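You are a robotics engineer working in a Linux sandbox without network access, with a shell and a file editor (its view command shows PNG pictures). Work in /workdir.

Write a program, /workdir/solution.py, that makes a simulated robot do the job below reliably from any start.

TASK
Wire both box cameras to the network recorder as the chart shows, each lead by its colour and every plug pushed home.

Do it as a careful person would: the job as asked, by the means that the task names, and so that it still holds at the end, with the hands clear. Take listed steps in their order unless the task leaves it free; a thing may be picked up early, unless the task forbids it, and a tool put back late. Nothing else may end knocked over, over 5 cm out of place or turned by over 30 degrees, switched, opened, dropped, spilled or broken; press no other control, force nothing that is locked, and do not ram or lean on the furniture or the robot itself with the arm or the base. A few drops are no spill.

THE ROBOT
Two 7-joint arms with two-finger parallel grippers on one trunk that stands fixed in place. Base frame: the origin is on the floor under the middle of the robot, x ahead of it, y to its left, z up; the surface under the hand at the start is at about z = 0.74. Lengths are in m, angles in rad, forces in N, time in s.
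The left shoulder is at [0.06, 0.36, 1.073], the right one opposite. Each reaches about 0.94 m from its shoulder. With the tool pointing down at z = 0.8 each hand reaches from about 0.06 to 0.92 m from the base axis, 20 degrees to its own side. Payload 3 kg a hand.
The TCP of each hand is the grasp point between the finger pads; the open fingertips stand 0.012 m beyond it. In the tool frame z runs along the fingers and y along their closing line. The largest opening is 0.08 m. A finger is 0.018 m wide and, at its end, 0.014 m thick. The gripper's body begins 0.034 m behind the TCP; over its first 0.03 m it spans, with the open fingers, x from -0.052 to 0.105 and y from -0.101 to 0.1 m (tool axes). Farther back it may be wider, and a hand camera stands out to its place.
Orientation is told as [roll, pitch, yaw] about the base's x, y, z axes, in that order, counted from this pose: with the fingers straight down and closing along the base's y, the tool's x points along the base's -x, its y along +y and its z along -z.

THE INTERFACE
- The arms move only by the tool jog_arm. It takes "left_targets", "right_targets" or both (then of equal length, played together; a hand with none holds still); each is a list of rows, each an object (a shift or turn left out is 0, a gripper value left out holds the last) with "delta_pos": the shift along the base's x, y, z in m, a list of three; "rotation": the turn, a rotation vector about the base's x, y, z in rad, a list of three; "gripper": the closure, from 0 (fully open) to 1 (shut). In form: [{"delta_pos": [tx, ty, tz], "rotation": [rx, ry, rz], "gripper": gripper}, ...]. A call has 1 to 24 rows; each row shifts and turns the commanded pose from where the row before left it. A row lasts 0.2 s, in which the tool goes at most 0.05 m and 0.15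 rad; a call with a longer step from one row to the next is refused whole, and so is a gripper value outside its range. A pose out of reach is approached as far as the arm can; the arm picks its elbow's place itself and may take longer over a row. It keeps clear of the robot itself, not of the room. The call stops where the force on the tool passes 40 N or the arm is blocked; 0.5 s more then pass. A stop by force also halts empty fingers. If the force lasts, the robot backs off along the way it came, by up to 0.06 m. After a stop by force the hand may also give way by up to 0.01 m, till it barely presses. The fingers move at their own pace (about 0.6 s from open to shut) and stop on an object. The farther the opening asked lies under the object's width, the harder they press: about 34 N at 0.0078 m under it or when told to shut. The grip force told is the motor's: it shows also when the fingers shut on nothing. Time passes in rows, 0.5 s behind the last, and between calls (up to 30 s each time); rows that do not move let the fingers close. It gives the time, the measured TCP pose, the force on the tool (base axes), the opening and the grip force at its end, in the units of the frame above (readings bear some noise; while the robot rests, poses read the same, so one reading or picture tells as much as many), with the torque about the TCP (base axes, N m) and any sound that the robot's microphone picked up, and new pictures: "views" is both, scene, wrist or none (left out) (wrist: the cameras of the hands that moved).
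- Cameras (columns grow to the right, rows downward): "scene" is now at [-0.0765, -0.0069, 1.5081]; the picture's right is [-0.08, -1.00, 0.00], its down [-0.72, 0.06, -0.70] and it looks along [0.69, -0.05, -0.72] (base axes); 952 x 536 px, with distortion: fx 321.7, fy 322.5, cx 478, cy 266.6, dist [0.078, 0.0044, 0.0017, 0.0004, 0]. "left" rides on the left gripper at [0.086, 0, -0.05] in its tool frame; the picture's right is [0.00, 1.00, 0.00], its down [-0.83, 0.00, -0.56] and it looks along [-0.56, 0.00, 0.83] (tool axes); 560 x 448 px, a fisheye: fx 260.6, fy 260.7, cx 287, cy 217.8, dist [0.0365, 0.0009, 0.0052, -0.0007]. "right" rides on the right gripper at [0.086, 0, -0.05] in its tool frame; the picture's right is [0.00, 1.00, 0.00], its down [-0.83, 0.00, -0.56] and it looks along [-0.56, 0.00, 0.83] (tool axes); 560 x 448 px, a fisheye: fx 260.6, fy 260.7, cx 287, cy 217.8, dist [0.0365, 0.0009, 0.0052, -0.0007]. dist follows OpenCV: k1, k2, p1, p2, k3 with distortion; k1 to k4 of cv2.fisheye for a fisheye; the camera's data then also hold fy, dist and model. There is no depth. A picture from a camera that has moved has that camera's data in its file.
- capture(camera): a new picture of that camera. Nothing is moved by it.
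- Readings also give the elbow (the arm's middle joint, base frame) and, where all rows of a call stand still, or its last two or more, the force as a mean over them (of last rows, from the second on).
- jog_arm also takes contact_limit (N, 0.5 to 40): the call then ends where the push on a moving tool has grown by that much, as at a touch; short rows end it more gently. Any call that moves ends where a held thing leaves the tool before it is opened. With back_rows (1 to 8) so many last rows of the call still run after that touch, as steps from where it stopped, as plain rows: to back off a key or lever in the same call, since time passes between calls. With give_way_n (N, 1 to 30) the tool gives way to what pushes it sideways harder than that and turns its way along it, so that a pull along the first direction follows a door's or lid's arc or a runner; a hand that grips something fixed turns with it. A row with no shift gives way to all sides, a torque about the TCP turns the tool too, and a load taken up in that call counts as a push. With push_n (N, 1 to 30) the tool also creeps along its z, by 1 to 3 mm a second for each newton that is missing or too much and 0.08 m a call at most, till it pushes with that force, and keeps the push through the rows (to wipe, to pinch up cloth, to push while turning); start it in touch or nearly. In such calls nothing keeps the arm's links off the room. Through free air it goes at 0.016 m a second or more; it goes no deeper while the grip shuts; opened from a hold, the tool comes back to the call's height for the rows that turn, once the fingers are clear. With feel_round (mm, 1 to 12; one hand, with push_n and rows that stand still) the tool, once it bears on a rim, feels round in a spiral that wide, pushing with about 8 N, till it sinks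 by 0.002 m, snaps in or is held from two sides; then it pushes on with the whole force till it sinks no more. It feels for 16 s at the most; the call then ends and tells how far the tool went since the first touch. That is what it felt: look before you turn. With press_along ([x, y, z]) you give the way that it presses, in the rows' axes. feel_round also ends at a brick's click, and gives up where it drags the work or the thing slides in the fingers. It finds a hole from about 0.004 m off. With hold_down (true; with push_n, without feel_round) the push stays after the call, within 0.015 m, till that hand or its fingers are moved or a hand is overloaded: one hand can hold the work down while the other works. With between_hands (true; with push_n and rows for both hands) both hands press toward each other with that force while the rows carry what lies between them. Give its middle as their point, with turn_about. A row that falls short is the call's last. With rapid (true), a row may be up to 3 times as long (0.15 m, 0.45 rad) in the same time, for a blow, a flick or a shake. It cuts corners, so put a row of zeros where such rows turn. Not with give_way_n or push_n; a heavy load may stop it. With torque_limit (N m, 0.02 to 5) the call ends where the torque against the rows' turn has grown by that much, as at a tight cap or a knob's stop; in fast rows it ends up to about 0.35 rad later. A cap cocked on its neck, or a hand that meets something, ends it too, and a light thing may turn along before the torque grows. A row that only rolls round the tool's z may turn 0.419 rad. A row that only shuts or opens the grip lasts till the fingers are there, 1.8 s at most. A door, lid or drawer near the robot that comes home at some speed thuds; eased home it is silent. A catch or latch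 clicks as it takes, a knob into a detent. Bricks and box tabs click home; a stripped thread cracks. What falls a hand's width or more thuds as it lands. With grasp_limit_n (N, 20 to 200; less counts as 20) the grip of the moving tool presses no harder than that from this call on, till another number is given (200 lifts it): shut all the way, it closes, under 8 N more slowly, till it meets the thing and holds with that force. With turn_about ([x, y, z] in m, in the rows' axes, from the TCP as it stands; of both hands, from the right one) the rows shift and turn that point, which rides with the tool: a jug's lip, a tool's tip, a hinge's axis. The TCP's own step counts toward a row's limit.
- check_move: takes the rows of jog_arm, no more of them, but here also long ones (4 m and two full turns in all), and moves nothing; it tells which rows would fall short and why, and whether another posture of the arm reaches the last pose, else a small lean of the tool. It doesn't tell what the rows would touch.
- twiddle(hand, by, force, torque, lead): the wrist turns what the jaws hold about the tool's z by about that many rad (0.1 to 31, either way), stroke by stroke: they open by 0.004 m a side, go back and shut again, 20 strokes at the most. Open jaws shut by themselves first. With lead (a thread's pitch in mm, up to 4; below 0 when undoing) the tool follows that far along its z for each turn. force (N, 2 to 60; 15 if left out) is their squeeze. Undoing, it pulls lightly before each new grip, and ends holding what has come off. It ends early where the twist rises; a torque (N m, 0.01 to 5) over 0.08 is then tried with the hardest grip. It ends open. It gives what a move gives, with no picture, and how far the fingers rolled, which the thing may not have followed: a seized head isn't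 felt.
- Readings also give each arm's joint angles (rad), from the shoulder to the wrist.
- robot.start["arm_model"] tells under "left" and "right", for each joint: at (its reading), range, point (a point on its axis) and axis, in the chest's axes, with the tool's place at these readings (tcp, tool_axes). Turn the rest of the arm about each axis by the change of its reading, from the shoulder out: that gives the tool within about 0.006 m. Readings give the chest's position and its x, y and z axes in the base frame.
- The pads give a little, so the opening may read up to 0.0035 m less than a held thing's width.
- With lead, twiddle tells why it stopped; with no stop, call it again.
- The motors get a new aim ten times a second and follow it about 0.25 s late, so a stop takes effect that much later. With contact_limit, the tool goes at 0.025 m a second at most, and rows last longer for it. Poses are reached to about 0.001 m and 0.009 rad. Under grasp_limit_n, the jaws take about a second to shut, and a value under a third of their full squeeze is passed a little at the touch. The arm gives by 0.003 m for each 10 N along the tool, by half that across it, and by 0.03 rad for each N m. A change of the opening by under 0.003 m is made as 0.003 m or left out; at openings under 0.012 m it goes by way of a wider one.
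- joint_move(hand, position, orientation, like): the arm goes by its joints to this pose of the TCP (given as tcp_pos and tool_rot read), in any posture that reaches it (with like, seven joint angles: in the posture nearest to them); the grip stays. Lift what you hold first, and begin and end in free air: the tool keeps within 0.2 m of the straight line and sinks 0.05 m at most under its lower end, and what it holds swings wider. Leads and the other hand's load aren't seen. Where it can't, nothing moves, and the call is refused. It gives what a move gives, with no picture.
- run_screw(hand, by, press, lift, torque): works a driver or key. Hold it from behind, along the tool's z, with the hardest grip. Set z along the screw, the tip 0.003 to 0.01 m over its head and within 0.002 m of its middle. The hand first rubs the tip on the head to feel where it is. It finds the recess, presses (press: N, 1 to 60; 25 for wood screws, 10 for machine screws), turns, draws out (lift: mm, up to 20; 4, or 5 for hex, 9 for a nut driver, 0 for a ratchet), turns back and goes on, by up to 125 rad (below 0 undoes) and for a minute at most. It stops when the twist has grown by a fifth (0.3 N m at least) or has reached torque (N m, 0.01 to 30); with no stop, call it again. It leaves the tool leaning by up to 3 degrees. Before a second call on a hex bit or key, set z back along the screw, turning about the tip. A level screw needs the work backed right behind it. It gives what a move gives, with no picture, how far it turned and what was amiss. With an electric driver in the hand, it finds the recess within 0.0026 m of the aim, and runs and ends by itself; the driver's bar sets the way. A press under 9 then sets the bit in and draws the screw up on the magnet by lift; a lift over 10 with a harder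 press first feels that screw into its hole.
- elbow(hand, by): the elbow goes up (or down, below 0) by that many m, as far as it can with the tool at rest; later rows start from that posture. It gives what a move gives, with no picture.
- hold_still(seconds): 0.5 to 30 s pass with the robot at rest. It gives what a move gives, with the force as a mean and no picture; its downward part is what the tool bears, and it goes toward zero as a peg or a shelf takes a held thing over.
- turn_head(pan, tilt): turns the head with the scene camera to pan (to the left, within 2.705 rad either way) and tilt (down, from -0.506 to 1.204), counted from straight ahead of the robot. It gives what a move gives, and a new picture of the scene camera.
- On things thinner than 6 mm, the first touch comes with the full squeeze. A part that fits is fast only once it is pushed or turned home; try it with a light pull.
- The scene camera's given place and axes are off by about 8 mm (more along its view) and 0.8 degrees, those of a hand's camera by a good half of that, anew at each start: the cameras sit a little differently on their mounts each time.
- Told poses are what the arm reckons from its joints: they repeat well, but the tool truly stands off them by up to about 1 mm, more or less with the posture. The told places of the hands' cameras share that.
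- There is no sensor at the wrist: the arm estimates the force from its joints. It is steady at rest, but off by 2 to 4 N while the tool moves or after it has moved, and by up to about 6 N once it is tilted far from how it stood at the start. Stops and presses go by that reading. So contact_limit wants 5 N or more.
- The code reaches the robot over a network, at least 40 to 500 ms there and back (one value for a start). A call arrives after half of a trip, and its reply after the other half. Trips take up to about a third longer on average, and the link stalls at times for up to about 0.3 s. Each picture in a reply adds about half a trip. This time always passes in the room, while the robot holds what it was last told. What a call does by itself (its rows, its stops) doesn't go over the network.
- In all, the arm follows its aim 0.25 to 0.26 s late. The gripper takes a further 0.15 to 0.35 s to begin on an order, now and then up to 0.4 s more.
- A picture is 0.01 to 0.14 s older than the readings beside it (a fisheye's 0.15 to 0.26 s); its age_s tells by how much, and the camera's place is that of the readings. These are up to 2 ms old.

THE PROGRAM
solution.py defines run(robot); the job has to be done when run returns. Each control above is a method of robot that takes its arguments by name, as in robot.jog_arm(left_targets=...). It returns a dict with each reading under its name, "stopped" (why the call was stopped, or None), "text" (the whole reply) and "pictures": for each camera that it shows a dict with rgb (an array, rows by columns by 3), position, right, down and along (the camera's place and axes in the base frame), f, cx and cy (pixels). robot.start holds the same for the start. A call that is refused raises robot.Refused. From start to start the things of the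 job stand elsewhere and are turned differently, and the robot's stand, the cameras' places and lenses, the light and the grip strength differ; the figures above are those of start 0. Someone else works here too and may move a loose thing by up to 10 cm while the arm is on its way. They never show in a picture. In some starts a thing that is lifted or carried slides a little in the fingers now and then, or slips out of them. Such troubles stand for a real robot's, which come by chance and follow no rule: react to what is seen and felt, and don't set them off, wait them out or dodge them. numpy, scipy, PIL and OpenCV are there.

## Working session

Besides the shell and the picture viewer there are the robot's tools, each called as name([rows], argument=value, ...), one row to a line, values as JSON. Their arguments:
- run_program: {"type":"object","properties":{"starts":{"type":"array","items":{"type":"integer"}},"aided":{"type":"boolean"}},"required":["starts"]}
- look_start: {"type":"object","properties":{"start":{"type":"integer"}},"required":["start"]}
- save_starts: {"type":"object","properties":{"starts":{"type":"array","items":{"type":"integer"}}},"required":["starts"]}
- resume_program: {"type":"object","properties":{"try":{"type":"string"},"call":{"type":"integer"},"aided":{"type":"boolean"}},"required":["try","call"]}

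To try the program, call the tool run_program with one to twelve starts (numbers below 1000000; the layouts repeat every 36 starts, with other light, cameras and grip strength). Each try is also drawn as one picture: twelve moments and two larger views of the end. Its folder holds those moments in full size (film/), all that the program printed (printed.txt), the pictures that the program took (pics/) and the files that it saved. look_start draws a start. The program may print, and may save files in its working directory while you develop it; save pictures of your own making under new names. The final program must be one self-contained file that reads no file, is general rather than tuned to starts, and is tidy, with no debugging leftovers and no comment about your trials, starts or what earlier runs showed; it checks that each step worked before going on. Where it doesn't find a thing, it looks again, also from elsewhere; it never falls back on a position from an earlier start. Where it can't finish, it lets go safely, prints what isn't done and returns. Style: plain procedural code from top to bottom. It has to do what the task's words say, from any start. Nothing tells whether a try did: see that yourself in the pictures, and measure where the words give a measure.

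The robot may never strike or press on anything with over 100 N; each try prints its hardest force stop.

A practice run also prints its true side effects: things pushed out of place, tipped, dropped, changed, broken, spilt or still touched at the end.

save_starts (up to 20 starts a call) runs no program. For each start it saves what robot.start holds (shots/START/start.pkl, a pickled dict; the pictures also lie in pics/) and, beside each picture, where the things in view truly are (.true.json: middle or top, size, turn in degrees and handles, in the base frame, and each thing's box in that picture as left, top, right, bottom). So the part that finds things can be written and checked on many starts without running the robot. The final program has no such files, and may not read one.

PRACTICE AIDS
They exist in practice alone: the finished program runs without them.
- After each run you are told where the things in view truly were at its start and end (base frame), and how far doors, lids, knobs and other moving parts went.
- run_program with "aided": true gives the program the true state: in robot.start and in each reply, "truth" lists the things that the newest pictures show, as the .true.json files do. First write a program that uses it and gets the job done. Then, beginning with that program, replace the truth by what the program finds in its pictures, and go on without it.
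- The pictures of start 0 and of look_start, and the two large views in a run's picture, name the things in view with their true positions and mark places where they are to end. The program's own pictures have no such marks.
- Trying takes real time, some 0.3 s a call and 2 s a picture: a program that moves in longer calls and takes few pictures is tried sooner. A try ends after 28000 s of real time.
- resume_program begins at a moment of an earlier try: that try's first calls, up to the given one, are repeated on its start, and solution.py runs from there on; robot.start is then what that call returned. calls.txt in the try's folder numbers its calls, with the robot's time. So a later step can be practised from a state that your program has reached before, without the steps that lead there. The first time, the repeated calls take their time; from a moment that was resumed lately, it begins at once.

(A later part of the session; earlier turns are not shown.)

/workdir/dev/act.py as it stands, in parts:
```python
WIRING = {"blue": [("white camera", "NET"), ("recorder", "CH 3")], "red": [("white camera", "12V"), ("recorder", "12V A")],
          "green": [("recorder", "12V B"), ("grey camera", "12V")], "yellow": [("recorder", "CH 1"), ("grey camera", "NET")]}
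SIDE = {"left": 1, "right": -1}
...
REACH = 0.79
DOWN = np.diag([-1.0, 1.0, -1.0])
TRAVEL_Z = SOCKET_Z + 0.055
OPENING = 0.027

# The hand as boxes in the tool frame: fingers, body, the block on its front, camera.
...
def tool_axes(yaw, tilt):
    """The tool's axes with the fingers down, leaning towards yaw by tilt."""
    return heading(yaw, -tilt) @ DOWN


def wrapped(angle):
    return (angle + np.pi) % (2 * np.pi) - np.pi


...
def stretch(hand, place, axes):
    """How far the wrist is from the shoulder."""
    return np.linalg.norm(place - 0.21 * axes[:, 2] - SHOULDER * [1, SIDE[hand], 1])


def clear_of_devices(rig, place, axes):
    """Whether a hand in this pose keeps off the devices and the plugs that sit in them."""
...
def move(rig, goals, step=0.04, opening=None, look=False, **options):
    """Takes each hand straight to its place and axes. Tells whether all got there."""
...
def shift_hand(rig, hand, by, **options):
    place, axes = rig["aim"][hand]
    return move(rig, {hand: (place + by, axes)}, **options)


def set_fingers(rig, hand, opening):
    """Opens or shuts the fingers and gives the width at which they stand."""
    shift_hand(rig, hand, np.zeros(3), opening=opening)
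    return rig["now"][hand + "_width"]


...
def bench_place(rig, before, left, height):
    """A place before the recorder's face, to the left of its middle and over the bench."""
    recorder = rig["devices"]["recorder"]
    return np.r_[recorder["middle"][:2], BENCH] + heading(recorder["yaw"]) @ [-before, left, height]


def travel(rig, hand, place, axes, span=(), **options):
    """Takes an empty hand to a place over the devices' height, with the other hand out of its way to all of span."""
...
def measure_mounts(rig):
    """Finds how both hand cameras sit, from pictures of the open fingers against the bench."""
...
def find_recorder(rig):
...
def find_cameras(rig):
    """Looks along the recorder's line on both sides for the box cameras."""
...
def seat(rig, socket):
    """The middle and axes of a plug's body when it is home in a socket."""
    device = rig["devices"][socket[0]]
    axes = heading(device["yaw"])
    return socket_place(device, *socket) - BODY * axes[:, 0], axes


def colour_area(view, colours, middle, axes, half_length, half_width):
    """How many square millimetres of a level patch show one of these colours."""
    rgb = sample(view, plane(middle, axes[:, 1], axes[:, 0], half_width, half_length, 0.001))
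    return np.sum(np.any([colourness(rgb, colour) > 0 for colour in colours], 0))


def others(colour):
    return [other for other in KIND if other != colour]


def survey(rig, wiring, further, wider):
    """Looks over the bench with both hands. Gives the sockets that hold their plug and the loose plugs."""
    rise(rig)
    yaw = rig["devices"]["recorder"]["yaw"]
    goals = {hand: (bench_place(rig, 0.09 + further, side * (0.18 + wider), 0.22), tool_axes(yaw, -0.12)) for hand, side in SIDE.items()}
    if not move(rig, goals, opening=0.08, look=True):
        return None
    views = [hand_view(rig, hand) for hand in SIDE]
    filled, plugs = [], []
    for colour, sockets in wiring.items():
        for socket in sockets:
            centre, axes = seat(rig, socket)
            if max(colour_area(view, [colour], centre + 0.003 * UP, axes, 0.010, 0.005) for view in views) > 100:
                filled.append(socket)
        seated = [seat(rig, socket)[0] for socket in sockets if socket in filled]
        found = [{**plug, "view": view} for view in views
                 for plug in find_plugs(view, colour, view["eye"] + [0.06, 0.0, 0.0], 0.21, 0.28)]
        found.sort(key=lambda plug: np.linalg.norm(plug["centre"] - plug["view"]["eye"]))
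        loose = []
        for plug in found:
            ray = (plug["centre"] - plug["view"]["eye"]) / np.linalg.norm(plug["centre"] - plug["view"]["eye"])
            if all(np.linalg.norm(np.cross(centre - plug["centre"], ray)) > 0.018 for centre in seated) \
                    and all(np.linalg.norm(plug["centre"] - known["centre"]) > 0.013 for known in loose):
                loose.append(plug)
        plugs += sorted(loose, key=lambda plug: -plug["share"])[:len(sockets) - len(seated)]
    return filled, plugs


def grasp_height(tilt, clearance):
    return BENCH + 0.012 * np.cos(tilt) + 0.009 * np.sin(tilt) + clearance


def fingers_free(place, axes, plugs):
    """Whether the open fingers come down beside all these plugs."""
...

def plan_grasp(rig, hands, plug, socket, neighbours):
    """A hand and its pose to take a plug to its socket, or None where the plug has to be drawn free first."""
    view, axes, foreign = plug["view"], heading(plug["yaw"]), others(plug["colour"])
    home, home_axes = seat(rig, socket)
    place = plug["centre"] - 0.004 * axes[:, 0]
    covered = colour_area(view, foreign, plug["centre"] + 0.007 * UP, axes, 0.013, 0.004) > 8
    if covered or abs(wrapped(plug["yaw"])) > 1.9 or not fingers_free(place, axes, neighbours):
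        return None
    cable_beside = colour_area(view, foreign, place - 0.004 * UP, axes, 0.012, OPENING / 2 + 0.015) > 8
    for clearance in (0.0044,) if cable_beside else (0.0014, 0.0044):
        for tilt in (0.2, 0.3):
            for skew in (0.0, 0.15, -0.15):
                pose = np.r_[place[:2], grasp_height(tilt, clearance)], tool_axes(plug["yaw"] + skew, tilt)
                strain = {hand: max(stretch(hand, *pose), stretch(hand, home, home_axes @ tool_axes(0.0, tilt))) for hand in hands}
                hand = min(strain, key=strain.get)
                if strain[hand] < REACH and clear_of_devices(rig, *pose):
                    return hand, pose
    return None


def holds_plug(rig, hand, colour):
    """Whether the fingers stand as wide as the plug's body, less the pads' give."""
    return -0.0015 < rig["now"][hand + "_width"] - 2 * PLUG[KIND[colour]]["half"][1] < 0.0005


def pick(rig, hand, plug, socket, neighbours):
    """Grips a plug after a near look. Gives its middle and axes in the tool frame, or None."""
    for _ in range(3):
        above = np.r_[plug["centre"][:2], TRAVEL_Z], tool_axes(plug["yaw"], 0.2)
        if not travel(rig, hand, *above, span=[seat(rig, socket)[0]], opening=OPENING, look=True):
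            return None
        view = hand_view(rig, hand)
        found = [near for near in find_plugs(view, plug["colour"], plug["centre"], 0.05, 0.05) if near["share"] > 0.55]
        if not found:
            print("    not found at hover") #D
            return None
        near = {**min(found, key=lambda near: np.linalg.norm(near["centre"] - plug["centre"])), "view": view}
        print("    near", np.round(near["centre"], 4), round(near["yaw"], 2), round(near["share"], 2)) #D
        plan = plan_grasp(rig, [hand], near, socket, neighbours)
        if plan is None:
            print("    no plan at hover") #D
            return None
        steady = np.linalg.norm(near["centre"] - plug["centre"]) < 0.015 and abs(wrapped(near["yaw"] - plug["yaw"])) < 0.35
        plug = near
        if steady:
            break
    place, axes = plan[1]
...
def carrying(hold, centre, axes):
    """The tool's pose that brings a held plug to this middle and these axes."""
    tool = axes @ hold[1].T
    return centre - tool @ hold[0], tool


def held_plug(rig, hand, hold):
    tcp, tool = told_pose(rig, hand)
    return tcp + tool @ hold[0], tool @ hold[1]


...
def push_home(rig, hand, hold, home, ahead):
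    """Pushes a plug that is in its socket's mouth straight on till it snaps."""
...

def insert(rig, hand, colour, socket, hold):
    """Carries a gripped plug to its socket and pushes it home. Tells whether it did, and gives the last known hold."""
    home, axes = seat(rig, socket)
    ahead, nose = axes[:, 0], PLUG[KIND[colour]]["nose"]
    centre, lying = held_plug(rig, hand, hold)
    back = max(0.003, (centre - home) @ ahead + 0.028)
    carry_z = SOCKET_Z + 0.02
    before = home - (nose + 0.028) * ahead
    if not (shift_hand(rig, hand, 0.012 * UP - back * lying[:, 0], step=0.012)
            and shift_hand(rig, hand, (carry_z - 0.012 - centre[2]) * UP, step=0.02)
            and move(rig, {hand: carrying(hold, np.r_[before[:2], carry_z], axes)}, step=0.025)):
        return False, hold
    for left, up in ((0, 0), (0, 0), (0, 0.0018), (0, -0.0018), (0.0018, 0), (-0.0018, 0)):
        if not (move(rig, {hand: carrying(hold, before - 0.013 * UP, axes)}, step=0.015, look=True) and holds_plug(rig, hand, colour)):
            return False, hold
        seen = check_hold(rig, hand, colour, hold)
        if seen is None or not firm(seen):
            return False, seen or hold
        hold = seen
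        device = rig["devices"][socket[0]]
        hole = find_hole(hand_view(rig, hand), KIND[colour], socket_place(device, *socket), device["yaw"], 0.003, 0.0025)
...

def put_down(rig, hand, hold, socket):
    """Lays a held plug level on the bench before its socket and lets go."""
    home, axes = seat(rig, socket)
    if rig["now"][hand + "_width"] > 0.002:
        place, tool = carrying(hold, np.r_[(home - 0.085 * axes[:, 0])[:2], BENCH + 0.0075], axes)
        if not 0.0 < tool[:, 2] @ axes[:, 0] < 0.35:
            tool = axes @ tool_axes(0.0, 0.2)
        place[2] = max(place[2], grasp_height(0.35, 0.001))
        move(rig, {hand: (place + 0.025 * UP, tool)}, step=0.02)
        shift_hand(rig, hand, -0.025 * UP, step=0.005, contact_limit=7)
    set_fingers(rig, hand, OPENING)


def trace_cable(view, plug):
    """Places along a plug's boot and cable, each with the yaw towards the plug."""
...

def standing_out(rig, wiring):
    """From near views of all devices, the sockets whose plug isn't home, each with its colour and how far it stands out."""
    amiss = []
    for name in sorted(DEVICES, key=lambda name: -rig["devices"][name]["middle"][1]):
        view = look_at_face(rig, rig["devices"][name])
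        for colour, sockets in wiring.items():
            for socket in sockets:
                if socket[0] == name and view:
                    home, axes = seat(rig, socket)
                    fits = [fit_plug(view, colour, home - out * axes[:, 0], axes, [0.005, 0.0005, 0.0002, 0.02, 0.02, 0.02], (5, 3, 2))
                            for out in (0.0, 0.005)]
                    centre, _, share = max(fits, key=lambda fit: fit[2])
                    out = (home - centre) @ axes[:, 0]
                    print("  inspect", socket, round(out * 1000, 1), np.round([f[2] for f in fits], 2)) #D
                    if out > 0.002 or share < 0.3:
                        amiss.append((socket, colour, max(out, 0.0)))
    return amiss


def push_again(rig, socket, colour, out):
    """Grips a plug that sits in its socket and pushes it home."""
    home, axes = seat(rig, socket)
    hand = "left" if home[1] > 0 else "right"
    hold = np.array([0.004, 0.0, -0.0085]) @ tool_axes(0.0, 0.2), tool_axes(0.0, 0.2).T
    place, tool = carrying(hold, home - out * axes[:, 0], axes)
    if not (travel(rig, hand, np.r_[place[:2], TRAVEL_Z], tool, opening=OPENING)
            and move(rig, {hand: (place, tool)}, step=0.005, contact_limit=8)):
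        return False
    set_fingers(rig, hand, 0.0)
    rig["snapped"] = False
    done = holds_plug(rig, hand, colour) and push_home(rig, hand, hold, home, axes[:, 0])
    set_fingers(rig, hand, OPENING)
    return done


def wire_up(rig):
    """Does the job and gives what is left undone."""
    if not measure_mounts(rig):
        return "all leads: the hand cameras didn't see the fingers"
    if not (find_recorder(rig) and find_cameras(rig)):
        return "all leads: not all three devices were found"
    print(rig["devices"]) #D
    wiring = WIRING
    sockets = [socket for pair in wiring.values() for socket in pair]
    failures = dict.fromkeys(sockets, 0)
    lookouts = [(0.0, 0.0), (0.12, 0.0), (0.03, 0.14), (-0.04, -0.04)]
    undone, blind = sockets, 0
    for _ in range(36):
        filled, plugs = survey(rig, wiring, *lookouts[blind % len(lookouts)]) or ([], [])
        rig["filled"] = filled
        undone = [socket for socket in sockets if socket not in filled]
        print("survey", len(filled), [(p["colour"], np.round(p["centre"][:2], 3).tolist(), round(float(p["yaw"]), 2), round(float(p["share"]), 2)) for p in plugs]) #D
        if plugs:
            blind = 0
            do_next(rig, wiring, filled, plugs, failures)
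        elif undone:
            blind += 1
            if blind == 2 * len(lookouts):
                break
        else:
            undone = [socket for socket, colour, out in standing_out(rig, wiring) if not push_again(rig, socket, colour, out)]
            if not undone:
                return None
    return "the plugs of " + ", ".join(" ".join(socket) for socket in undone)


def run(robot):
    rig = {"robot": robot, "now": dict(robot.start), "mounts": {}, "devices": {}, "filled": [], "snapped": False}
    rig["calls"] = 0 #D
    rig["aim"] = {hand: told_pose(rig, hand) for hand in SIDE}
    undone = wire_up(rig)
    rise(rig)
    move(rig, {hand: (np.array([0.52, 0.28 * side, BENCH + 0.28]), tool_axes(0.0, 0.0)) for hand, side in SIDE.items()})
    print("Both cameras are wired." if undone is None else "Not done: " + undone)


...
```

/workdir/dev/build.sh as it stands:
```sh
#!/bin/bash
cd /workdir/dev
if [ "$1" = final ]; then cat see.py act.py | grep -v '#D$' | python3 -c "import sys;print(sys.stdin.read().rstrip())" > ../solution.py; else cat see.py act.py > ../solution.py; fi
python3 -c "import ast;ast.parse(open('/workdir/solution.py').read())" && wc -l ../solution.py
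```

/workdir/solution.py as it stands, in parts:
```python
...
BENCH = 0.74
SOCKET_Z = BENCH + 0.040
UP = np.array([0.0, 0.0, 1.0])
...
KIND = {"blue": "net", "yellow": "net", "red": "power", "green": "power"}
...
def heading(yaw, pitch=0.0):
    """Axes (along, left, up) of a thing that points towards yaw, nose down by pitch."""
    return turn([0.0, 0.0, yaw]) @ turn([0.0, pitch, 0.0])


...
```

View /workdir/dev/t.png

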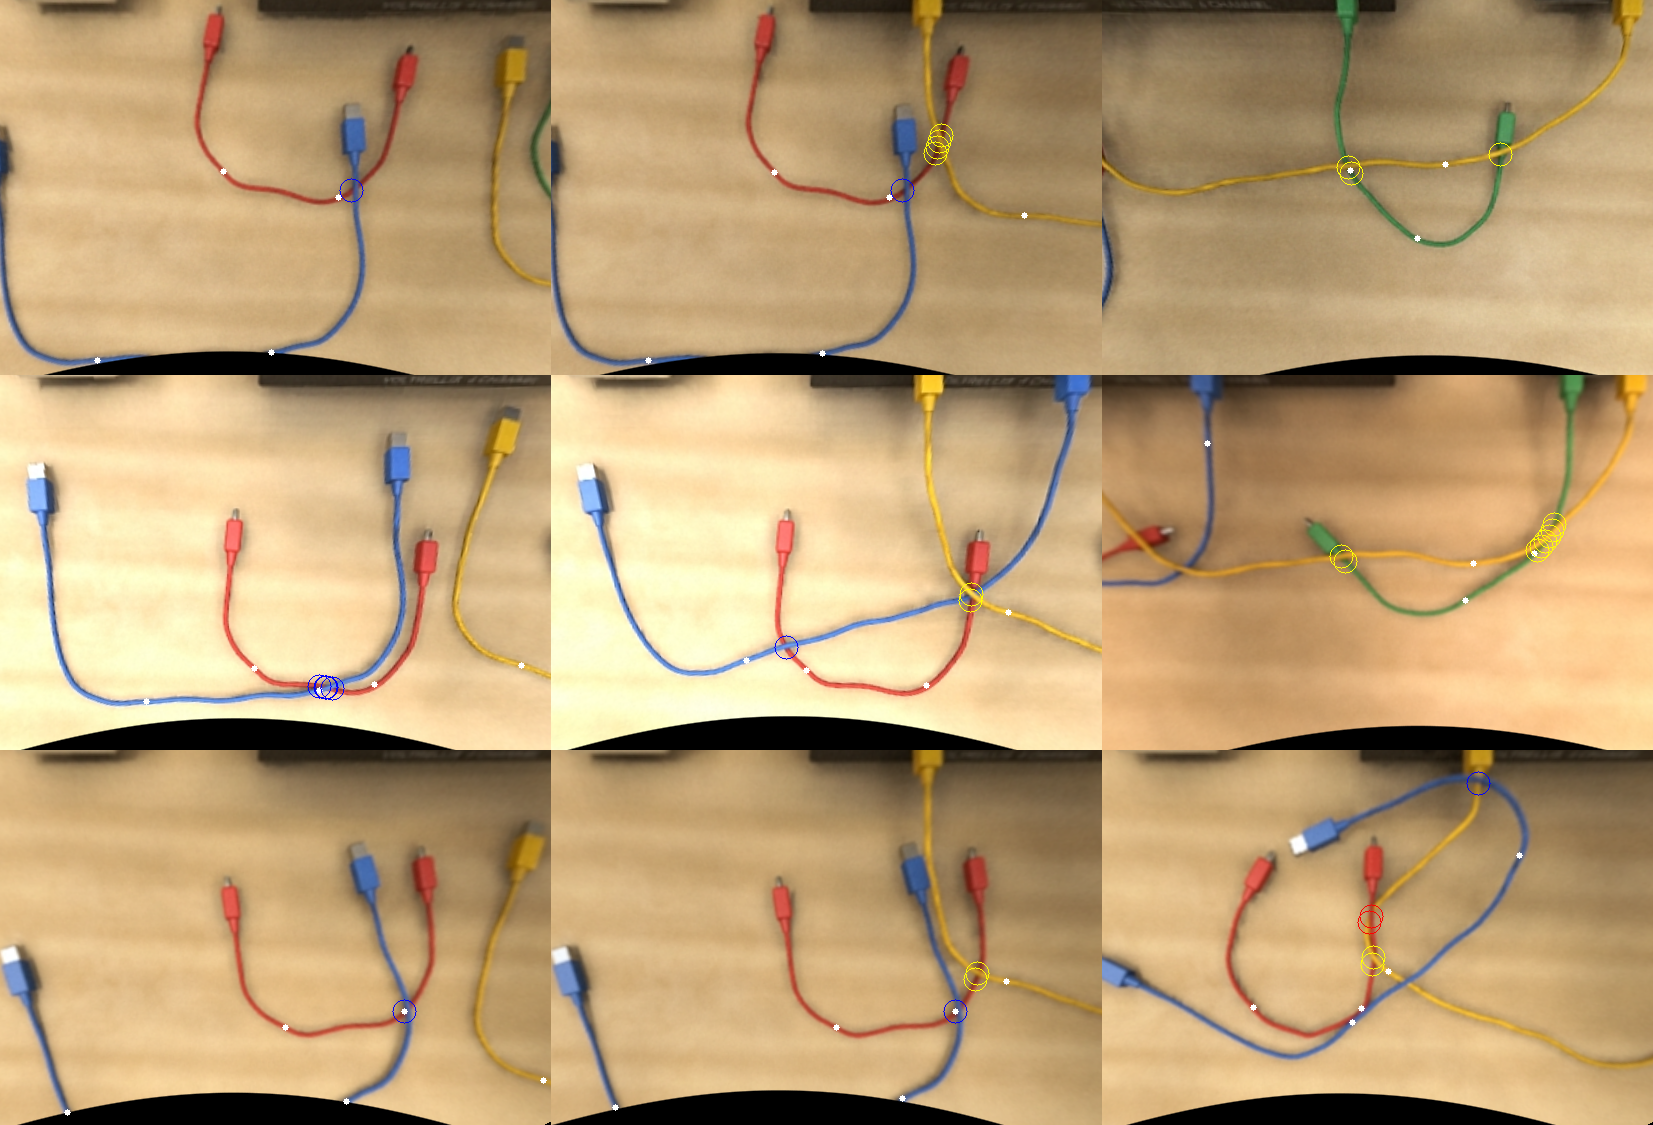

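```bash
cd /workdir/dev; python3 - <<'E'
import re
s=open('act.py').read()
def cut(a,b):
    i=s.index(a);j=s.index(b,i);return i,j
def rep(a,b,new):
    global s
    i,j=cut(a,b);s=s[:i]+new+s[j:]
rep('def colour_area','def survey','')
s=s.replace('''        plugs += sorted(loose, key=lambda plug: -plug["share"])[:len(sockets) - len(seated)]
    return filled, plugs''','''        plugs += sorted(loose, key=lambda plug: -plug["share"])[:len(sockets) - len(seated)]
    return filled, [{**plug, "cable": trace_cable(plug["view"], plug)} for plug in plugs]''')
rep('def plan_grasp','def holds_plug','''def in_field(rig, place, sockets):
    """Whether a plug at this place would lie under or close beside a lead that hangs from these sockets."""
    ahead, left, _ = np.array([(place - centre) @ axes for centre, axes in (seat(rig, socket) for socket in sockets)]).T
    return ahead.max() > -0.155 and left.min() < 0.033 and left.max() > -0.033


def missed_before(rig, place):
    return any(np.linalg.norm(place[:2] - missed[:2]) < 0.012 for missed in rig["missed"])


def plan_grasp(rig, hands, plug, goal, neighbours):
    """A hand and its pose to take a plug to a goal, or None where the plug has to be drawn free first."""
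    view, axes, foreign = plug["view"], heading(plug["yaw"]), others(plug["colour"])
    place = plug["centre"] - 0.004 * axes[:, 0]
    covered = colour_area(view, foreign, plug["centre"] + 0.007 * UP, axes, 0.013, 0.004) > 8
    hanging = [colour for colour in foreign
               if any(in_field(rig, place - [0.04, 0.0, 0.0], [socket]) for socket in rig["wiring"][colour] if socket in rig["filled"])]
    if covered or colour_area(view, hanging, place + 0.022 * UP, axes, 0.009, OPENING / 2 + 0.012) > 20 \\
            or abs(wrapped(plug["yaw"])) > 1.9 or not fingers_free(place, axes, neighbours):
        return None
    cable_beside = colour_area(view, foreign, place - 0.004 * UP, axes, 0.012, OPENING / 2 + 0.015) > 8
    for clearance in (0.0044,) if cable_beside else (0.0014, 0.0044):
        for tilt in (0.2, 0.3):
            for skew in (0.0, 0.15, -0.15):
                pose = np.r_[place[:2], grasp_height(tilt, clearance)], tool_axes(plug["yaw"] + skew, tilt)
                strain = {hand: max(stretch(hand, *pose), stretch(hand, goal, tool_axes(0.0, tilt))) for hand in hands}
                hand = min(strain, key=strain.get)
                if strain[hand] < REACH and clear_of_devices(rig, *pose):
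                    return hand, pose
    return None


''')
s=s.replace('def pick(rig, hand, plug, socket, neighbours):','def pick(rig, hand, plug, goal, neighbours):')
s=s.replace('span=[seat(rig, socket)[0]], opening=OPENING, look=True','span=[goal], opening=OPENING, look=True')
s=s.replace('plan = plan_grasp(rig, [hand], near, socket, neighbours)','plan = plan_grasp(rig, [hand], near, goal, neighbours)')
s=s.replace('''def insert(rig, hand, colour, socket, hold):''','''def carry(rig, hand, hold, goal, axes):
    """Lifts a gripped plug, keeping it off the devices, and takes it over the other leads to above a goal."""
    centre, lying = held_plug(rig, hand, hold)
    back = max(0.003, (centre - bench_place(rig, 0.041, 0.0, 0.0)) @ axes[:, 0])
    return (shift_hand(rig, hand, 0.012 * UP - back * lying[:, 0], step=0.012)
            and shift_hand(rig, hand, (CARRY_Z - 0.012 - centre[2]) * UP, step=0.02)
            and move(rig, {hand: carrying(hold, np.r_[goal[:2], CARRY_Z], axes)}, step=0.025))


def insert(rig, hand, colour, socket, hold):''')
rep('''    centre, lying = held_plug(rig, hand, hold)
    back = max(0.003, (centre - home)''','    for left, up in ((0, 0)','''    before = home - (nose + 0.028) * ahead
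    if not carry(rig, hand, hold, before, axes):
        return False, hold
''')
s=s.replace('TRAVEL_Z = SOCKET_Z + 0.055\n','TRAVEL_Z = SOCKET_Z + 0.055\nCARRY_Z = SOCKET_Z + 0.02\n')
rep('def put_down','def standing_out','''def put_down(rig, hand, hold, spot):
    """Lays a held plug level on the bench, nose towards the devices, and lets go."""
    axes = heading(rig["devices"]["recorder"]["yaw"])
    if rig["now"][hand + "_width"] > 0.002:
        place, tool = carrying(hold, np.r_[spot[:2], BENCH + 0.0075], axes)
        if not 0.0 < tool[:, 2] @ axes[:, 0] < 0.35:
            tool = axes @ tool_axes(0.0, 0.2)
        place[2] = max(place[2], grasp_height(0.35, 0.001))
        move(rig, {hand: (np.r_[place[:2], CARRY_Z], tool)}, step=0.02)
        move(rig, {hand: (place + 0.015 * UP, tool)}, step=0.015)
        move(rig, {hand: (place, tool)}, step=0.005, contact_limit=8)
    set_fingers(rig, hand, OPENING)


def spot_cost(rig, job, spot, held_at, tail):
    """How bad it is to bring a plug to a spot by holding its lead at a place that is so far behind it."""
    plug, socket, mate = job
    recorder = rig["devices"]["recorder"]
    axes = heading(recorder["yaw"])
    ahead, left, _ = (spot - recorder["middle"]) @ axes
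    foreign = others(plug["colour"])
    cost = colour_area(plug["view"], foreign, spot, axes, 0.03, 0.035) \\
        + 0.3 * colour_area(plug["view"], foreign, spot - 0.09 * axes[:, 0], axes, 0.06, 0.015)
    cost += 3e4 * (max(0.0, ahead + 0.07) + max(0.0, abs(left) - 0.36) + max(0.0, 0.45 - held_at[0]))
    for colour in foreign:
        hung = [other for other in rig["wiring"][colour] if other in rig["filled"]]
        cost += 200 * bool(hung and in_field(rig, spot, hung))
    if mate in rig["filled"]:
        slack = np.linalg.norm(seat(rig, socket)[0] - seat(rig, mate)[0]) + 0.06 - tail
        cost += 3e4 * max(0.0, np.linalg.norm(held_at - seat(rig, mate)[0] + 0.025 * axes[:, 0]) - slack)
    return cost


def open_spot(rig, job, near, befores):
    """The best spot for a plug close to a place, at one of these distances before the devices."""
    recorder = rig["devices"]["recorder"]
    left = (near - recorder["middle"]) @ heading(recorder["yaw"])[:, 1]
    return min((bench_place(rig, before, left + aside, 0.004) for before in befores for aside in np.arange(-7, 8) * 0.015),
               key=lambda spot: spot_cost(rig, job, spot, spot, 0.0) + 1e3 * np.linalg.norm(spot - near))


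def plan_draw(rig, plug, neighbours):
    """A hand and its pose on a free stretch of a plug's cable, behind what lies over it, and that station's number."""
    cable, plans = plug["cable"], []
    crossed = max([index + 4 for index, station in enumerate(cable[:30]) if station["over"]], default=0)
    for index, station in list(enumerate(cable))[3:]:
        for skew in (0.0, 0.3, -0.3):
            yaw = np.arctan(np.tan(station["yaw"])) + skew
            place, axes = np.r_[station["place"][:2], grasp_height(0.0, 0.0006)], tool_axes(yaw, 0.0)
            hand = min(SIDE, key=lambda hand: stretch(hand, place, axes))
            if stretch(hand, place, axes) < REACH and clear_of_devices(rig, place, axes):
                clutter = sum(colour_area(plug["view"], others(plug["colour"]), station["place"] + up * UP, heading(yaw), 0.014, 0.026)
                              for up in (0.0, 0.022))
                cost = clutter + 2 * index + 60 * abs(skew) + 150 * (index < crossed) + 300 * missed_before(rig, place) \\
                    + 500 * (not fingers_free(station["place"], heading(yaw), neighbours))
                plans.append((cost, hand, place, yaw, index))
    return min(plans, key=lambda plan: plan[0])[1:] if plans else None


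def draw_free(rig, job, neighbours):
    """Draws a plug by its cable to an open spot, without taking the fingers through another lead."""
    plug = job[0]
    plan = plan_draw(rig, plug, neighbours)
    if plan is None:
        dbg("    no draw plan") #D
        return
    hand, place, yaw, index = plan
    rig["missed"].append(place)
    tail = 0.019 + 0.005 * index
    end_axes = tool_axes(np.clip(yaw - wrapped(plug["cable"][index]["yaw"]), -1.4, 1.4), 0.0)

    def cost(way):
        angle, length = way
        end = place - length * heading(angle)[:, 0]
        lands = end + tail * (plug["centre"] - end) / np.linalg.norm(plug["centre"] - end)
        swept = sum(colour_area(plug["view"], others(plug["colour"]), np.r_[(place + end)[:2] / 2, BENCH + up], heading(angle),
                                length / 2 + 0.01, 0.018) for up in (0.004, 0.026))
        return spot_cost(rig, job, np.r_[lands[:2], BENCH + 0.004], end, tail) + 2 * swept + 500 * length + 30 * abs(angle) \\
            + 300 * (np.linalg.norm(lands - plug["centre"]) < 0.03) + 1e4 * (not clear_of_devices(rig, end, end_axes))

    angle, length = min(((angle, length) for angle in np.arange(-7, 8) * 0.25 for length in np.arange(0.04, 0.17, 0.02)), key=cost)
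    way = -heading(angle)[:, 0]
    dbg("    draw", hand, np.round(place, 3), round(yaw, 2), index, angle, round(length, 2), round(cost((angle, length)))) #D
    axes = tool_axes(yaw, 0.0)
    if not (travel(rig, hand, np.r_[place[:2], TRAVEL_Z], axes, span=[place + length * way], opening=0.023)
            and move(rig, {hand: (place + 0.022 * UP, axes)}, step=0.025)):
        return
    move(rig, {hand: (place, axes)}, step=0.005, contact_limit=8)
    if 0.0015 < set_fingers(rig, hand, 0.0) < 0.011:
        dbg("    cable width", rig["now"][hand + "_width"], rig["now"][hand + "_tcp_pos"]) #D
        lifted = place + 0.004 * UP
        if not (move(rig, {hand: (lifted + 0.015 * way, axes)}, step=0.005)
                and move(rig, {hand: (lifted + length * way, end_axes)}, step=0.005, contact_limit=9)):
            drawn = (rig["aim"][hand][0] - place) @ way
            shift_hand(rig, hand, -min(drawn, 0.04) * way, step=0.01)
    set_fingers(rig, hand, 0.023)


def pair_up(rig, plugs):
    """Jobs of a loose plug, its socket and the socket of the lead's other end, such that no lead crosses itself."""
    jobs = []
    for colour, sockets in rig["wiring"].items():
        ends = sorted((plug for plug in plugs if plug["colour"] == colour), key=lambda plug: plug["centre"][1])
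        free = sorted((socket for socket in sockets if socket not in rig["filled"]), key=lambda socket: seat(rig, socket)[0][1])
        if len(ends) == 1:
            free.sort(key=lambda socket: np.linalg.norm(seat(rig, socket)[0] - ends[0]["centre"]))
        jobs += [(plug, socket, sockets[1 - sockets.index(socket)]) for plug, socket in zip(ends, free)]
    return jobs


def leads_over(plug):
    return {colour for station in plug["cable"] for colour in station["over"]}


def in_the_way(rig, job, jobs):
    """The jobs whose plugs this job's lead would come to hang over, or whose cables lie on this one."""
    plug, socket, mate = job
    hung = [socket, mate] if KIND[plug["colour"]] == "power" or mate in rig["filled"] else [socket]
    found = []
    for other in jobs:
        crossings = [station["place"] for station in plug["cable"] if other[0]["colour"] in station["over"]]
        lies_on = any(np.linalg.norm(station["place"] - crossing) < 0.01 for station in other[0]["cable"] for crossing in crossings)
        if other[0]["colour"] != plug["colour"] and (lies_on or in_field(rig, other[0]["centre"], hung)):
            found.append(other)
    return found


def would_hook(rig, job):
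    """Whether the way to its socket takes a plug over a plugged-in lead that its cable runs under."""
    plug, socket, _ = job
    home, axes = seat(rig, socket)
    way = (home - 0.04 * axes[:, 0] - plug["centre"]) * [1, 1, 0]
    fixed = [colour for colour in leads_over(plug) if any(other in rig["filled"] for other in rig["wiring"][colour])]
    return colour_area(plug["view"], fixed, plug["centre"] + way / 2 + 0.02 * UP, heading(np.arctan2(way[1], way[0])),
                       np.linalg.norm(way) / 2 + 0.002, 0.004) > 10


def rank(rig, job, jobs):
    """Short leads come first, since the long ones run round them; then what disturbs the others least."""
    plug, socket, mate = job
    drag = sum(abs(np.linalg.norm(other["centre"] - seat(rig, socket)[0]) - 0.15) + 0.1 * in_field(rig, other["centre"], [socket])
               for other, _, _ in jobs if other["colour"] == plug["colour"] and other is not plug)
    return rig["tries"][socket] // 4, KIND[plug["colour"]] == "net", len(in_the_way(rig, job, jobs)) + len(leads_over(plug)), drag


def grip(rig, plug, goal, plugs):
    """Picks a plug up where that can be done. Gives the hand and the hold; the hand is None where nothing was tried."""
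    neighbours = [other for other in plugs if other is not plug]
    plan = None if missed_before(rig, plug["centre"]) else plan_grasp(rig, SIDE, plug, goal, neighbours)
    if plan is None:
        return None, None
    hold = pick(rig, plan[0], plug, goal, neighbours)
    if hold is None:
        rig["missed"].append(plug["centre"])
    return plan[0], hold


def do_next(rig, plugs):
    """Does one step: lays a plug aside that is in the way, draws the next plug free or plugs it in."""
    jobs = pair_up(rig, plugs)
    job = min(jobs, key=lambda job: rank(rig, job, jobs))
    plug, socket, _ = job
    dbg("job", rig["calls"], rig["now"]["time"], plug["colour"], np.round(plug["centre"], 3), round(plug["yaw"], 2), socket, rank(rig, job, jobs), leads_over(plug)) #D
    for other in in_the_way(rig, job, jobs):
        if rig["moved"][other[1]] < 2 and not leads_over(other[0]):
            spot = open_spot(rig, other, other[0]["centre"] - [0.04, 0.0, 0.0], (0.185, 0.21, 0.24, 0.27))
            hand, hold = grip(rig, other[0], spot, plugs)
            dbg("  aside", other[0]["colour"], np.round(other[0]["centre"], 3), np.round(spot, 3), hand, hold is not None) #D
            if hold:
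                rig["moved"][other[1]] += 1
                carry(rig, hand, hold, spot, seat(rig, socket)[1])
                put_down(rig, hand, hold, spot)
            if hand:
                return
    rig["tries"][socket] += 1
    home, axes = seat(rig, socket)
    hand, hold = (None, None) if rig["tries"][socket] <= 2 and would_hook(rig, job) else grip(rig, plug, home, plugs)
    if hand is None:
        draw_free(rig, job, [other for other in plugs if other is not plug])
    elif hold:
        done, hold = insert(rig, hand, plug["colour"], socket, hold)
        dbg("  inserted", done) #D
        if done:
            set_fingers(rig, hand, OPENING)
        else:
            put_down(rig, hand, hold, open_spot(rig, job, home - 0.09 * axes[:, 0], (0.08, 0.11, 0.14, 0.17, 0.2)))


''')
s=s.replace('def survey(rig, wiring, further, wider)','def survey(rig, further, wider)').replace('def standing_out(rig, wiring)','def standing_out(rig)').replace('in wiring.items()','in rig["wiring"].items()')
rep('def wire_up','def run','''def wire_up(rig):
    """Does the job and gives what is left undone."""
    if not measure_mounts(rig):
        return "all leads: the hand cameras didn't see the fingers"
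    if not (find_recorder(rig) and find_cameras(rig)):
        return "all leads: not all three devices were found"
    dbg(rig["devices"]) #D
    rig["wiring"] = WIRING
    sockets = [socket for pair in rig["wiring"].values() for socket in pair]
    rig["tries"], rig["moved"] = dict.fromkeys(sockets, 0), dict.fromkeys(sockets, 0)
    lookouts = [(0.0, 0.0), (0.12, 0.0), (0.03, 0.14), (-0.04, -0.04)]
    undone, pressed, blind = sockets, set(), 0
    for _ in range(45):
        rig["filled"], plugs = survey(rig, *lookouts[blind % len(lookouts)]) or (rig["filled"], [])
        undone = [socket for socket in sockets if socket not in rig["filled"]]
        dbg("survey", len(rig["filled"]), [(p["colour"], np.round(p["centre"][:2], 3).tolist(), round(float(p["yaw"]), 2), round(float(p["share"]), 2)) for p in plugs]) #D
        if plugs:
            blind = 0
            pressed.clear()
            do_next(rig, plugs)
        elif undone:
            blind += 1
            if blind == 2 * len(lookouts):
                break
        else:
            amiss = [(socket, colour, out) for socket, colour, out in standing_out(rig) if socket not in pressed or out > 0.002]
            if not amiss:
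                return None
            undone = [socket for socket, _, _ in amiss]
            pressed.update(socket for socket, colour, out in amiss if push_again(rig, socket, colour, out))
    return "the plugs of " + ", ".join(" ".join(socket) for socket in undone)


''')
s=s.replace('if out > 0.002 or share < 0.3:','if out > 0.0007 or share < 0.3:')
s=s.replace('"filled": [], "snapped": False}','"filled": [], "missed": [], "snapped": False}')
s='\n'.join(l.replace('print(','dbg(') if l.endswith('#D') else l for l in s.split('\n'))
s+='''def dbg(*a): #D
    with open("log.txt", "a") as f: print(*a, file=f) #D
'''
s=s.replace('''    done = holds_plug(rig, hand, colour) and push_home(rig, hand, hold, home, axes[:, 0])
''','''    done = holds_plug(rig, hand, colour) and push_home(rig, hand, hold, home, axes[:, 0])
    dbg("  again", socket, done) #D
''')
open('act.py','w').write(s)
E
./build.sh; python3 -m pyflakes ../solution.py 2>&1 | head
cat > summ.py <<'E'
import sys,glob,re
for d in sorted(glob.glob(f'/workdir/runs/{sys.argv[1]}_start*'),key=lambda d:int(d.split('start')[-1])):
    L=open(d+'/log.txt').read().split('\n');P=[l for l in open(d+'/printed.txt').read().split('\n') if l]
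    seq=''
    for l in L:
        w=l.split()
        if not w: continue
        if w[0]=='job': seq+=' '+w[3][0].upper()+('r' if 'recorder' in l else 'c');t=w[2]
        elif w[0]=='aside': seq+='(aside '+w[1][0]+('' if w[-1]=='True' else '-none' if w[-2]=='None' else '-FAIL')+')'
        elif w[0]=='draw': seq+='(draw)'
        elif w[0]=='entered': seq+='.'
        elif w[0]=='inserted': seq+='+' if w[1]=='True' else 'X'
        elif w[0]=='again': seq+=' again'+w[-1][0]
        elif w[0]=='no' or w[0]=='not': seq+='['+' '.join(w[:4])+']'
        elif w[0]=='short': seq+='[short]'
        elif w[0]=='call' and (' None stopped' not in l): seq+='{'+' '.join(w[1:5])+'}'
        elif w[0]=='call' and 'as was asked' not in l: seq+='{'+l.strip()[:90]+'}'
    ins=[float(re.search(r'\) (\S+) ',l).group(1)) for l in L if 'inspect' in l]
    print(d.split('_')[-1],seq,'| insp',(min(ins),max(ins),len(ins)) if ins else None,'|',t,P[-1][:100] if P else None)
E
```

```text
1024 ../solution.py
python3.13: No module named pyflakes
```

run_program(starts=[1,2,3], aided=true)

```text
start 1: the program ran to its end; ended at 340 s after 181 calls; force stops 0; side effects: none; picture: runs/011_start1/film.png
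truly, at the start (base frame, m): blue network lead middle [0.547, 0.125, 0.743]; blue network plug middle [0.666, 0.275, 0.746], turned -87.0 degrees; blue network plug middle [0.682, -0.01, 0.747], turned -87.0 degrees; red power lead middle [0.667, 0.041, 0.743]; red power plug middle [0.762, 0.1, 0.746], turned -102.0 degrees; red power plug middle [0.73, -0.051, 0.746], turned -102.0 degrees; yellow network lead middle [0.597, -0.265, 0.742]; yellow network plug middle [0.71, -0.419, 0.746], turned -95.0 degrees; yellow network plug middle [0.736, -0.135, 0.746], turned -95.0 degrees; green power lead middle [0.639, -0.225, 0.743]; green power plug middle [0.686, -0.327, 0.746], turned -111.0 degrees; green power plug middle [0.742, -0.183, 0.746], turned -111.0 degrees; sensor block middle [0.588, -0.569, 0.75], turned -98.0 degrees
truly, at the end (base frame, m): blue network lead middle [0.651, 0.061, 0.754]; blue network plug middle [0.766, 0.232, 0.78], turned -90.0 degrees; blue network plug middle [0.766, -0.114, 0.78], turned -90.0 degrees; red power lead middle [0.685, 0.113, 0.769]; red power plug middle [0.765, 0.19, 0.78], turned -90.0 degrees; red power plug middle [0.765, 0.036, 0.78], turned -90.0 degrees; yellow network lead middle [0.665, -0.212, 0.754]; yellow network plug middle [0.766, -0.41, 0.78], turned -90.0 degrees; yellow network plug middle [0.766, -0.014, 0.78], turned -91.0 degrees; green power lead middle [0.685, -0.29, 0.769]; green power plug middle [0.765, -0.368, 0.78], turned -91.0 degrees; green power plug middle [0.765, -0.214, 0.78], turned -90.0 degrees; sensor block middle [0.588, -0.569, 0.75], turned -98.0 degrees; sensor cradle middle [0.678, -0.569, 0.749], turned -80.0 degrees
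Both cameras are wired.

start 2: the program ran to its end; ended at 326 s after 175 calls; force stops 0; side effects: none; picture: runs/011_start2/film.png
truly, at the start (base frame, m): blue network lead middle [0.577, 0.189, 0.743]; blue network plug middle [0.693, 0.339, 0.746], turned -85.0 degrees; blue network plug middle [0.718, 0.056, 0.746], turned -89.0 degrees; red power lead middle [0.571, 0.116, 0.743]; red power plug middle [0.66, 0.185, 0.746], turned -95.0 degrees; red power plug middle [0.644, 0.033, 0.746], turned -96.0 degrees; yellow network lead middle [0.578, -0.129, 0.742]; yellow network plug middle [0.661, -0.301, 0.746], turned -106.0 degrees; yellow network plug middle [0.739, -0.027, 0.746], turned -106.0 degrees; green power lead middle [0.583, -0.175, 0.743]; green power plug middle [0.679, -0.232, 0.746], turned -77.0 degrees; green power plug middle [0.644, -0.081, 0.746], turned -77.0 degrees; sensor block middle [0.588, -0.469, 0.75], turned -98.0 degrees
truly, at the end (base frame, m): blue network lead middle [0.651, 0.161, 0.754]; blue network plug middle [0.766, 0.332, 0.78], turned -90.0 degrees; blue network plug middle [0.766, -0.014, 0.78], turned -90.0 degrees; red power lead middle [0.684, 0.213, 0.772]; red power plug middle [0.764, 0.29, 0.781], turned -90.0 degrees; red power plug middle [0.764, 0.136, 0.781], turned -90.0 degrees; yellow network lead middle [0.665, -0.113, 0.754]; yellow network plug middle [0.766, -0.309, 0.78], turned -90.0 degrees; yellow network plug middle [0.766, 0.086, 0.78], turned -90.0 degrees; green power lead middle [0.685, -0.191, 0.767]; green power plug middle [0.765, -0.268, 0.78], turned -89.0 degrees; green power plug middle [0.765, -0.114, 0.78], turned -90.0 degrees; sensor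 block middle [0.588, -0.469, 0.75], turned -98.0 degrees; sensor cradle middle [0.678, -0.469, 0.749], turned -80.0 degrees; camera board middle [0.778, -0.474, 0.756], turned -90.0 degrees; dome base middle [0.64, -0.598, 0.756], turned -65.0 degrees
Both cameras are wired.

start 3: the program ran to its end; ended at 329 s after 171 calls; force stops 0; side effects: none; picture: runs/011_start3/film.png
truly, at the start (base frame, m): blue network lead middle [0.529, 0.28, 0.743]; blue network plug middle [0.609, 0.455, 0.746], turned -72.0 degrees; blue network plug middle [0.691, 0.182, 0.746], turned -74.0 degrees; red power lead middle [0.598, 0.199, 0.743]; red power plug middle [0.666, 0.287, 0.746], turned -82.0 degrees; red power plug middle [0.689, 0.134, 0.746], turned -82.0 degrees; yellow network lead middle [0.544, -0.046, 0.742]; yellow network plug middle [0.624, -0.219, 0.746], turned -107.0 degrees; yellow network plug middle [0.707, 0.054, 0.746], turned -107.0 degrees; green power lead middle [0.63, -0.068, 0.743]; green power plug middle [0.686, -0.164, 0.746], turned -106.0 degrees; green power plug middle [0.729, -0.015, 0.746], turned -106.0 degrees; sensor cradle middle [0.678, -0.369, 0.749], turned -80.0 degrees; sensor block middle [0.588, -0.369, 0.75], turned -98.0 degrees; camera board middle [0.778, -0.374, 0.756], turned -90.0 degrees; dome base middle [0.64, -0.498, 0.756], turned -65.0 degrees
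truly, at the end (base frame, m): blue network lead middle [0.651, 0.261, 0.754]; blue network plug middle [0.766, 0.432, 0.78], turned -90.0 degrees; blue network plug middle [0.766, 0.086, 0.78], turned -90.0 degrees; red power lead middle [0.685, 0.313, 0.769]; red power plug middle [0.764, 0.39, 0.78], turned -90.0 degrees; red power plug middle [0.765, 0.236, 0.78], turned -90.0 degrees; yellow network lead middle [0.665, -0.012, 0.754]; yellow network plug middle [0.767, -0.21, 0.78], turned -90.0 degrees; yellow network plug middle [0.766, 0.186, 0.78], turned -90.0 degrees; green power lead middle [0.685, -0.091, 0.77]; green power plug middle [0.765, -0.168, 0.78], turned -90.0 degrees; green power plug middle [0.765, -0.014, 0.78], turned -90.0 degrees; sensor block middle [0.588, -0.369, 0.75], turned -98.0 degrees; sensor cradle middle [0.678, -0.369, 0.749], turned -80.0 degrees; dome base middle [0.64, -0.498, 0.756], turned -65.0 degrees; camera board middle [0.778, -0.374, 0.756], turned -90.0 degrees
Both cameras are wired.
```

```bash
cd /workdir/dev; python3 summ.py 011; grep -h inspect ../runs/011_start2/log.txt; grep -E "^job|pushed|again" ../runs/011_start2/log.txt | cut -c1-150
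```

```text
start1  Gr..+ Gc.+ Rc[no plan at hover] Rc(draw) Rc..+ Rr(aside b) Rr.+ Bc.+ Yc.+ Yr.+ Br.+ | insp (-0.9, 0.4, 8) | 293.1 Both cameras are wired.
start2  Gr.+ Gc.+ Rr(aside b) Rr(aside b) Rr.+ Rc.+ Bc.+ Yc.+ Yr.+ Br.+ | insp (-1.1, -0.3, 8) | 275.6 Both cameras are wired.
start3  Gc.+ Gr.+ Rc.+ Rr(aside b) Rr.+ Yc.+ Yr.+ Bc.+ Br.+ againT | insp (-1.2, 2.4, 16) | 253.2 Both cameras are wired.
  inspect ('white camera', 'NET') -0.7 [0.86 0.86]
  inspect ('white camera', '12V') -0.8 [0.81 0.81]
  inspect ('recorder', 'CH 3') -0.8 [0.85 0.86]
  inspect ('recorder', '12V A') -1.1 [0.86 0.86]
  inspect ('recorder', '12V B') -0.3 [0.83 0.83]
  inspect ('recorder', 'CH 1') -1.1 [0.89 0.89]
  inspect ('grey camera', '12V') -0.5 [0.75 0.75]
  inspect ('grey camera', 'NET') -0.7 [0.86 0.86]
job 7 25.9 green [ 0.643 -0.082  0.746] 0.35 ('recorder', '12V B') (0, False, 0, np.float64(0.0009910410888600008)) set()
    pushed 26 -1.1 True [-6.3, -0.3, 0.9]
job 24 55.7 green [ 0.679 -0.233  0.746] 0.03 ('grey camera', '12V') (0, False, 0, 0) set()
    pushed 26 -2.0 True [-4.3, -0.2, -2.3]
job 40 83.8 red [0.643 0.032 0.746] -0.1 ('recorder', '12V A') (0, False, 2, np.float64(0.029988399772419294)) {'blue'}
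job 55 107.5 red [0.643 0.032 0.746] -0.1 ('recorder', '12V A') (0, False, 2, np.float64(0.029814645037297333)) {'blue'}
job 70 130.0 red [0.643 0.032 0.746] -0.1 ('recorder', '12V A') (0, False, 0, np.float64(0.029741941443879663)) set()
    pushed 26 -0.2 True [-5.2, -0.8, 1.3]
job 86 159.7 red [0.659 0.189 0.746] -0.43 ('white camera', '12V') (0, False, 0, 0) set()
    pushed 26 -0.7 True [-5.7, -1.9, 1.2]
job 102 187.6 blue [0.691 0.338 0.746] 0.1 ('white camera', 'NET') (0, True, 0, 0) set()
    pushed 26 0.0 True [-5.6, -1.7, 3.0]
job 118 215.0 yellow [ 0.658 -0.301  0.746] -0.37 ('grey camera', 'NET') (0, True, 0, np.float64(0.1357299881565969)) set()
    pushed 26 -1.2 True [-4.4, 0.5, 0.0]
job 134 242.3 yellow [ 0.736 -0.028  0.746] -0.26 ('recorder', 'CH 1') (0, True, 0, 0) set()
    pushed 26 0.1 True [-4.8, -0.1, 2.6]
job 152 275.6 blue [0.51  0.14  0.746] -0.12 ('recorder', 'CH 3') (0, True, 0, 0) set()
    pushed 26 -2.3 True [-5.0, -0.1, -0.2]
```

```bash
cd /workdir/dev; grep -E "^job|pushed|again|inspect|entered|hold|truth" ../runs/011_start3/log.txt | cut -c1-150 | sed 's/np.float64//' | awk '/^job/{p=($0~/red/)} /inspect|again/{p=1} p' | head -50; grep -B3 -A3 "no plan" ../runs/011_start1/log.txt | cut -c1-170
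```

```text
job 39 82.5 red [0.666 0.287 0.746] 0.14 ('white camera', '12V') (0, False, 0, (0.11971633587132016)) set()
    hold [ 0.8  0.1 -0.2] [-0.002 -0.034  0.01 ] [0.57 0.56 0.65 0.68]
      truth err [ 0.6 -0.7 -0.5] tilt 91 fit 92.0 yaw -90.0 in tool [ 3.1  0.8 -9.3]
    entered [-0.7  0.2 -0.9] 4.2 [ 0.3 -0.1] [-7.2, 2.9, 1.9]
    pushed 26 -1.0 True [-5.0, 4.2, -0.5]
job 55 110.5 red [0.682 0.149 0.746] -0.99 ('recorder', '12V A') (0, False, 2, 0) {'blue'}
job 70 133.3 red [0.683 0.158 0.746] -1.02 ('recorder', '12V A') (0, False, 0, 0) set()
    hold [0.8 0.1 0.5] [-0.002 -0.02   0.012] [0.72 0.74 0.75 0.74]
      truth err [ 0.4  0.  -0.1] tilt 91 fit 92.0 yaw -90.0 in tool [ 3.2  0.1 -8.2]
    entered [-1.5  0.6  0.1] 4.0 [ 0.3 -0. ] [-7.2, 3.6, 2.8]
    pushed 26 -0.9 True [-4.2, 2.9, 2.4]
  inspect ('white camera', 'NET') -0.9 [0.74 0.74]
  inspect ('white camera', '12V') -0.5 [0.82 0.81]
  inspect ('recorder', 'CH 3') -0.5 [0.88 0.86]
  inspect ('recorder', '12V A') -0.2 [0.85 0.85]
  inspect ('recorder', '12V B') -0.4 [0.85 0.85]
  inspect ('recorder', 'CH 1') 2.4 [0.76 0.76]
  inspect ('grey camera', '12V') -1.1 [0.86 0.85]
  inspect ('grey camera', 'NET') -0.7 [0.85 0.85]
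    pushed 26 0.1 False [-5.2, 1.2, 0.7]
    pushed 34 0.0 False [-7.2, 2.9, 4.3]
  again ('recorder', 'CH 1') True
  inspect ('white camera', 'NET') -0.9 [0.74 0.74]
  inspect ('white camera', '12V') -0.5 [0.85 0.85]
  inspect ('recorder', 'CH 3') -0.5 [0.82 0.85]
  inspect ('recorder', '12V A') -0.2 [0.83 0.83]
  inspect ('recorder', '12V B') -0.0 [0.83 0.86]
  inspect ('recorder', 'CH 1') 0.1 [0.72 0.72]
  inspect ('grey camera', '12V') -1.2 [0.83 0.83]
  inspect ('grey camera', 'NET') -0.9 [0.86 0.85]
survey 2 [('blue', [0.68, -0.011], 0.05, 0.89), ('blue', [0.664, 0.274], 0.05, 0.86), ('red', [0.73, -0.052], -0.22, 0.88), ('red', [0.761, 0.1], -0.2, 0.86), ('yellow', 
job 46 93.1 red [0.761 0.1   0.746] -0.2 ('white camera', '12V') (0, False, 0, np.float64(0.09633782196789975)) set()
    near [0.7625 0.1002 0.7464] -0.21 0.85
    no plan at hover
survey 2 [('blue', [0.68, -0.01], 0.04, 0.89), ('blue', [0.663, 0.274], 0.08, 0.82), ('red', [0.73, -0.051], -0.23, 0.88), ('red', [0.761, 0.1], -0.2, 0.86), ('yellow', [
job 48 98.3 red [0.761 0.1   0.746] -0.2 ('white camera', '12V') (0, False, 0, np.float64(0.09605016380415204)) set()
    draw left [0.728 0.107 0.753] -0.2 3 0.0 0.06 30
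```

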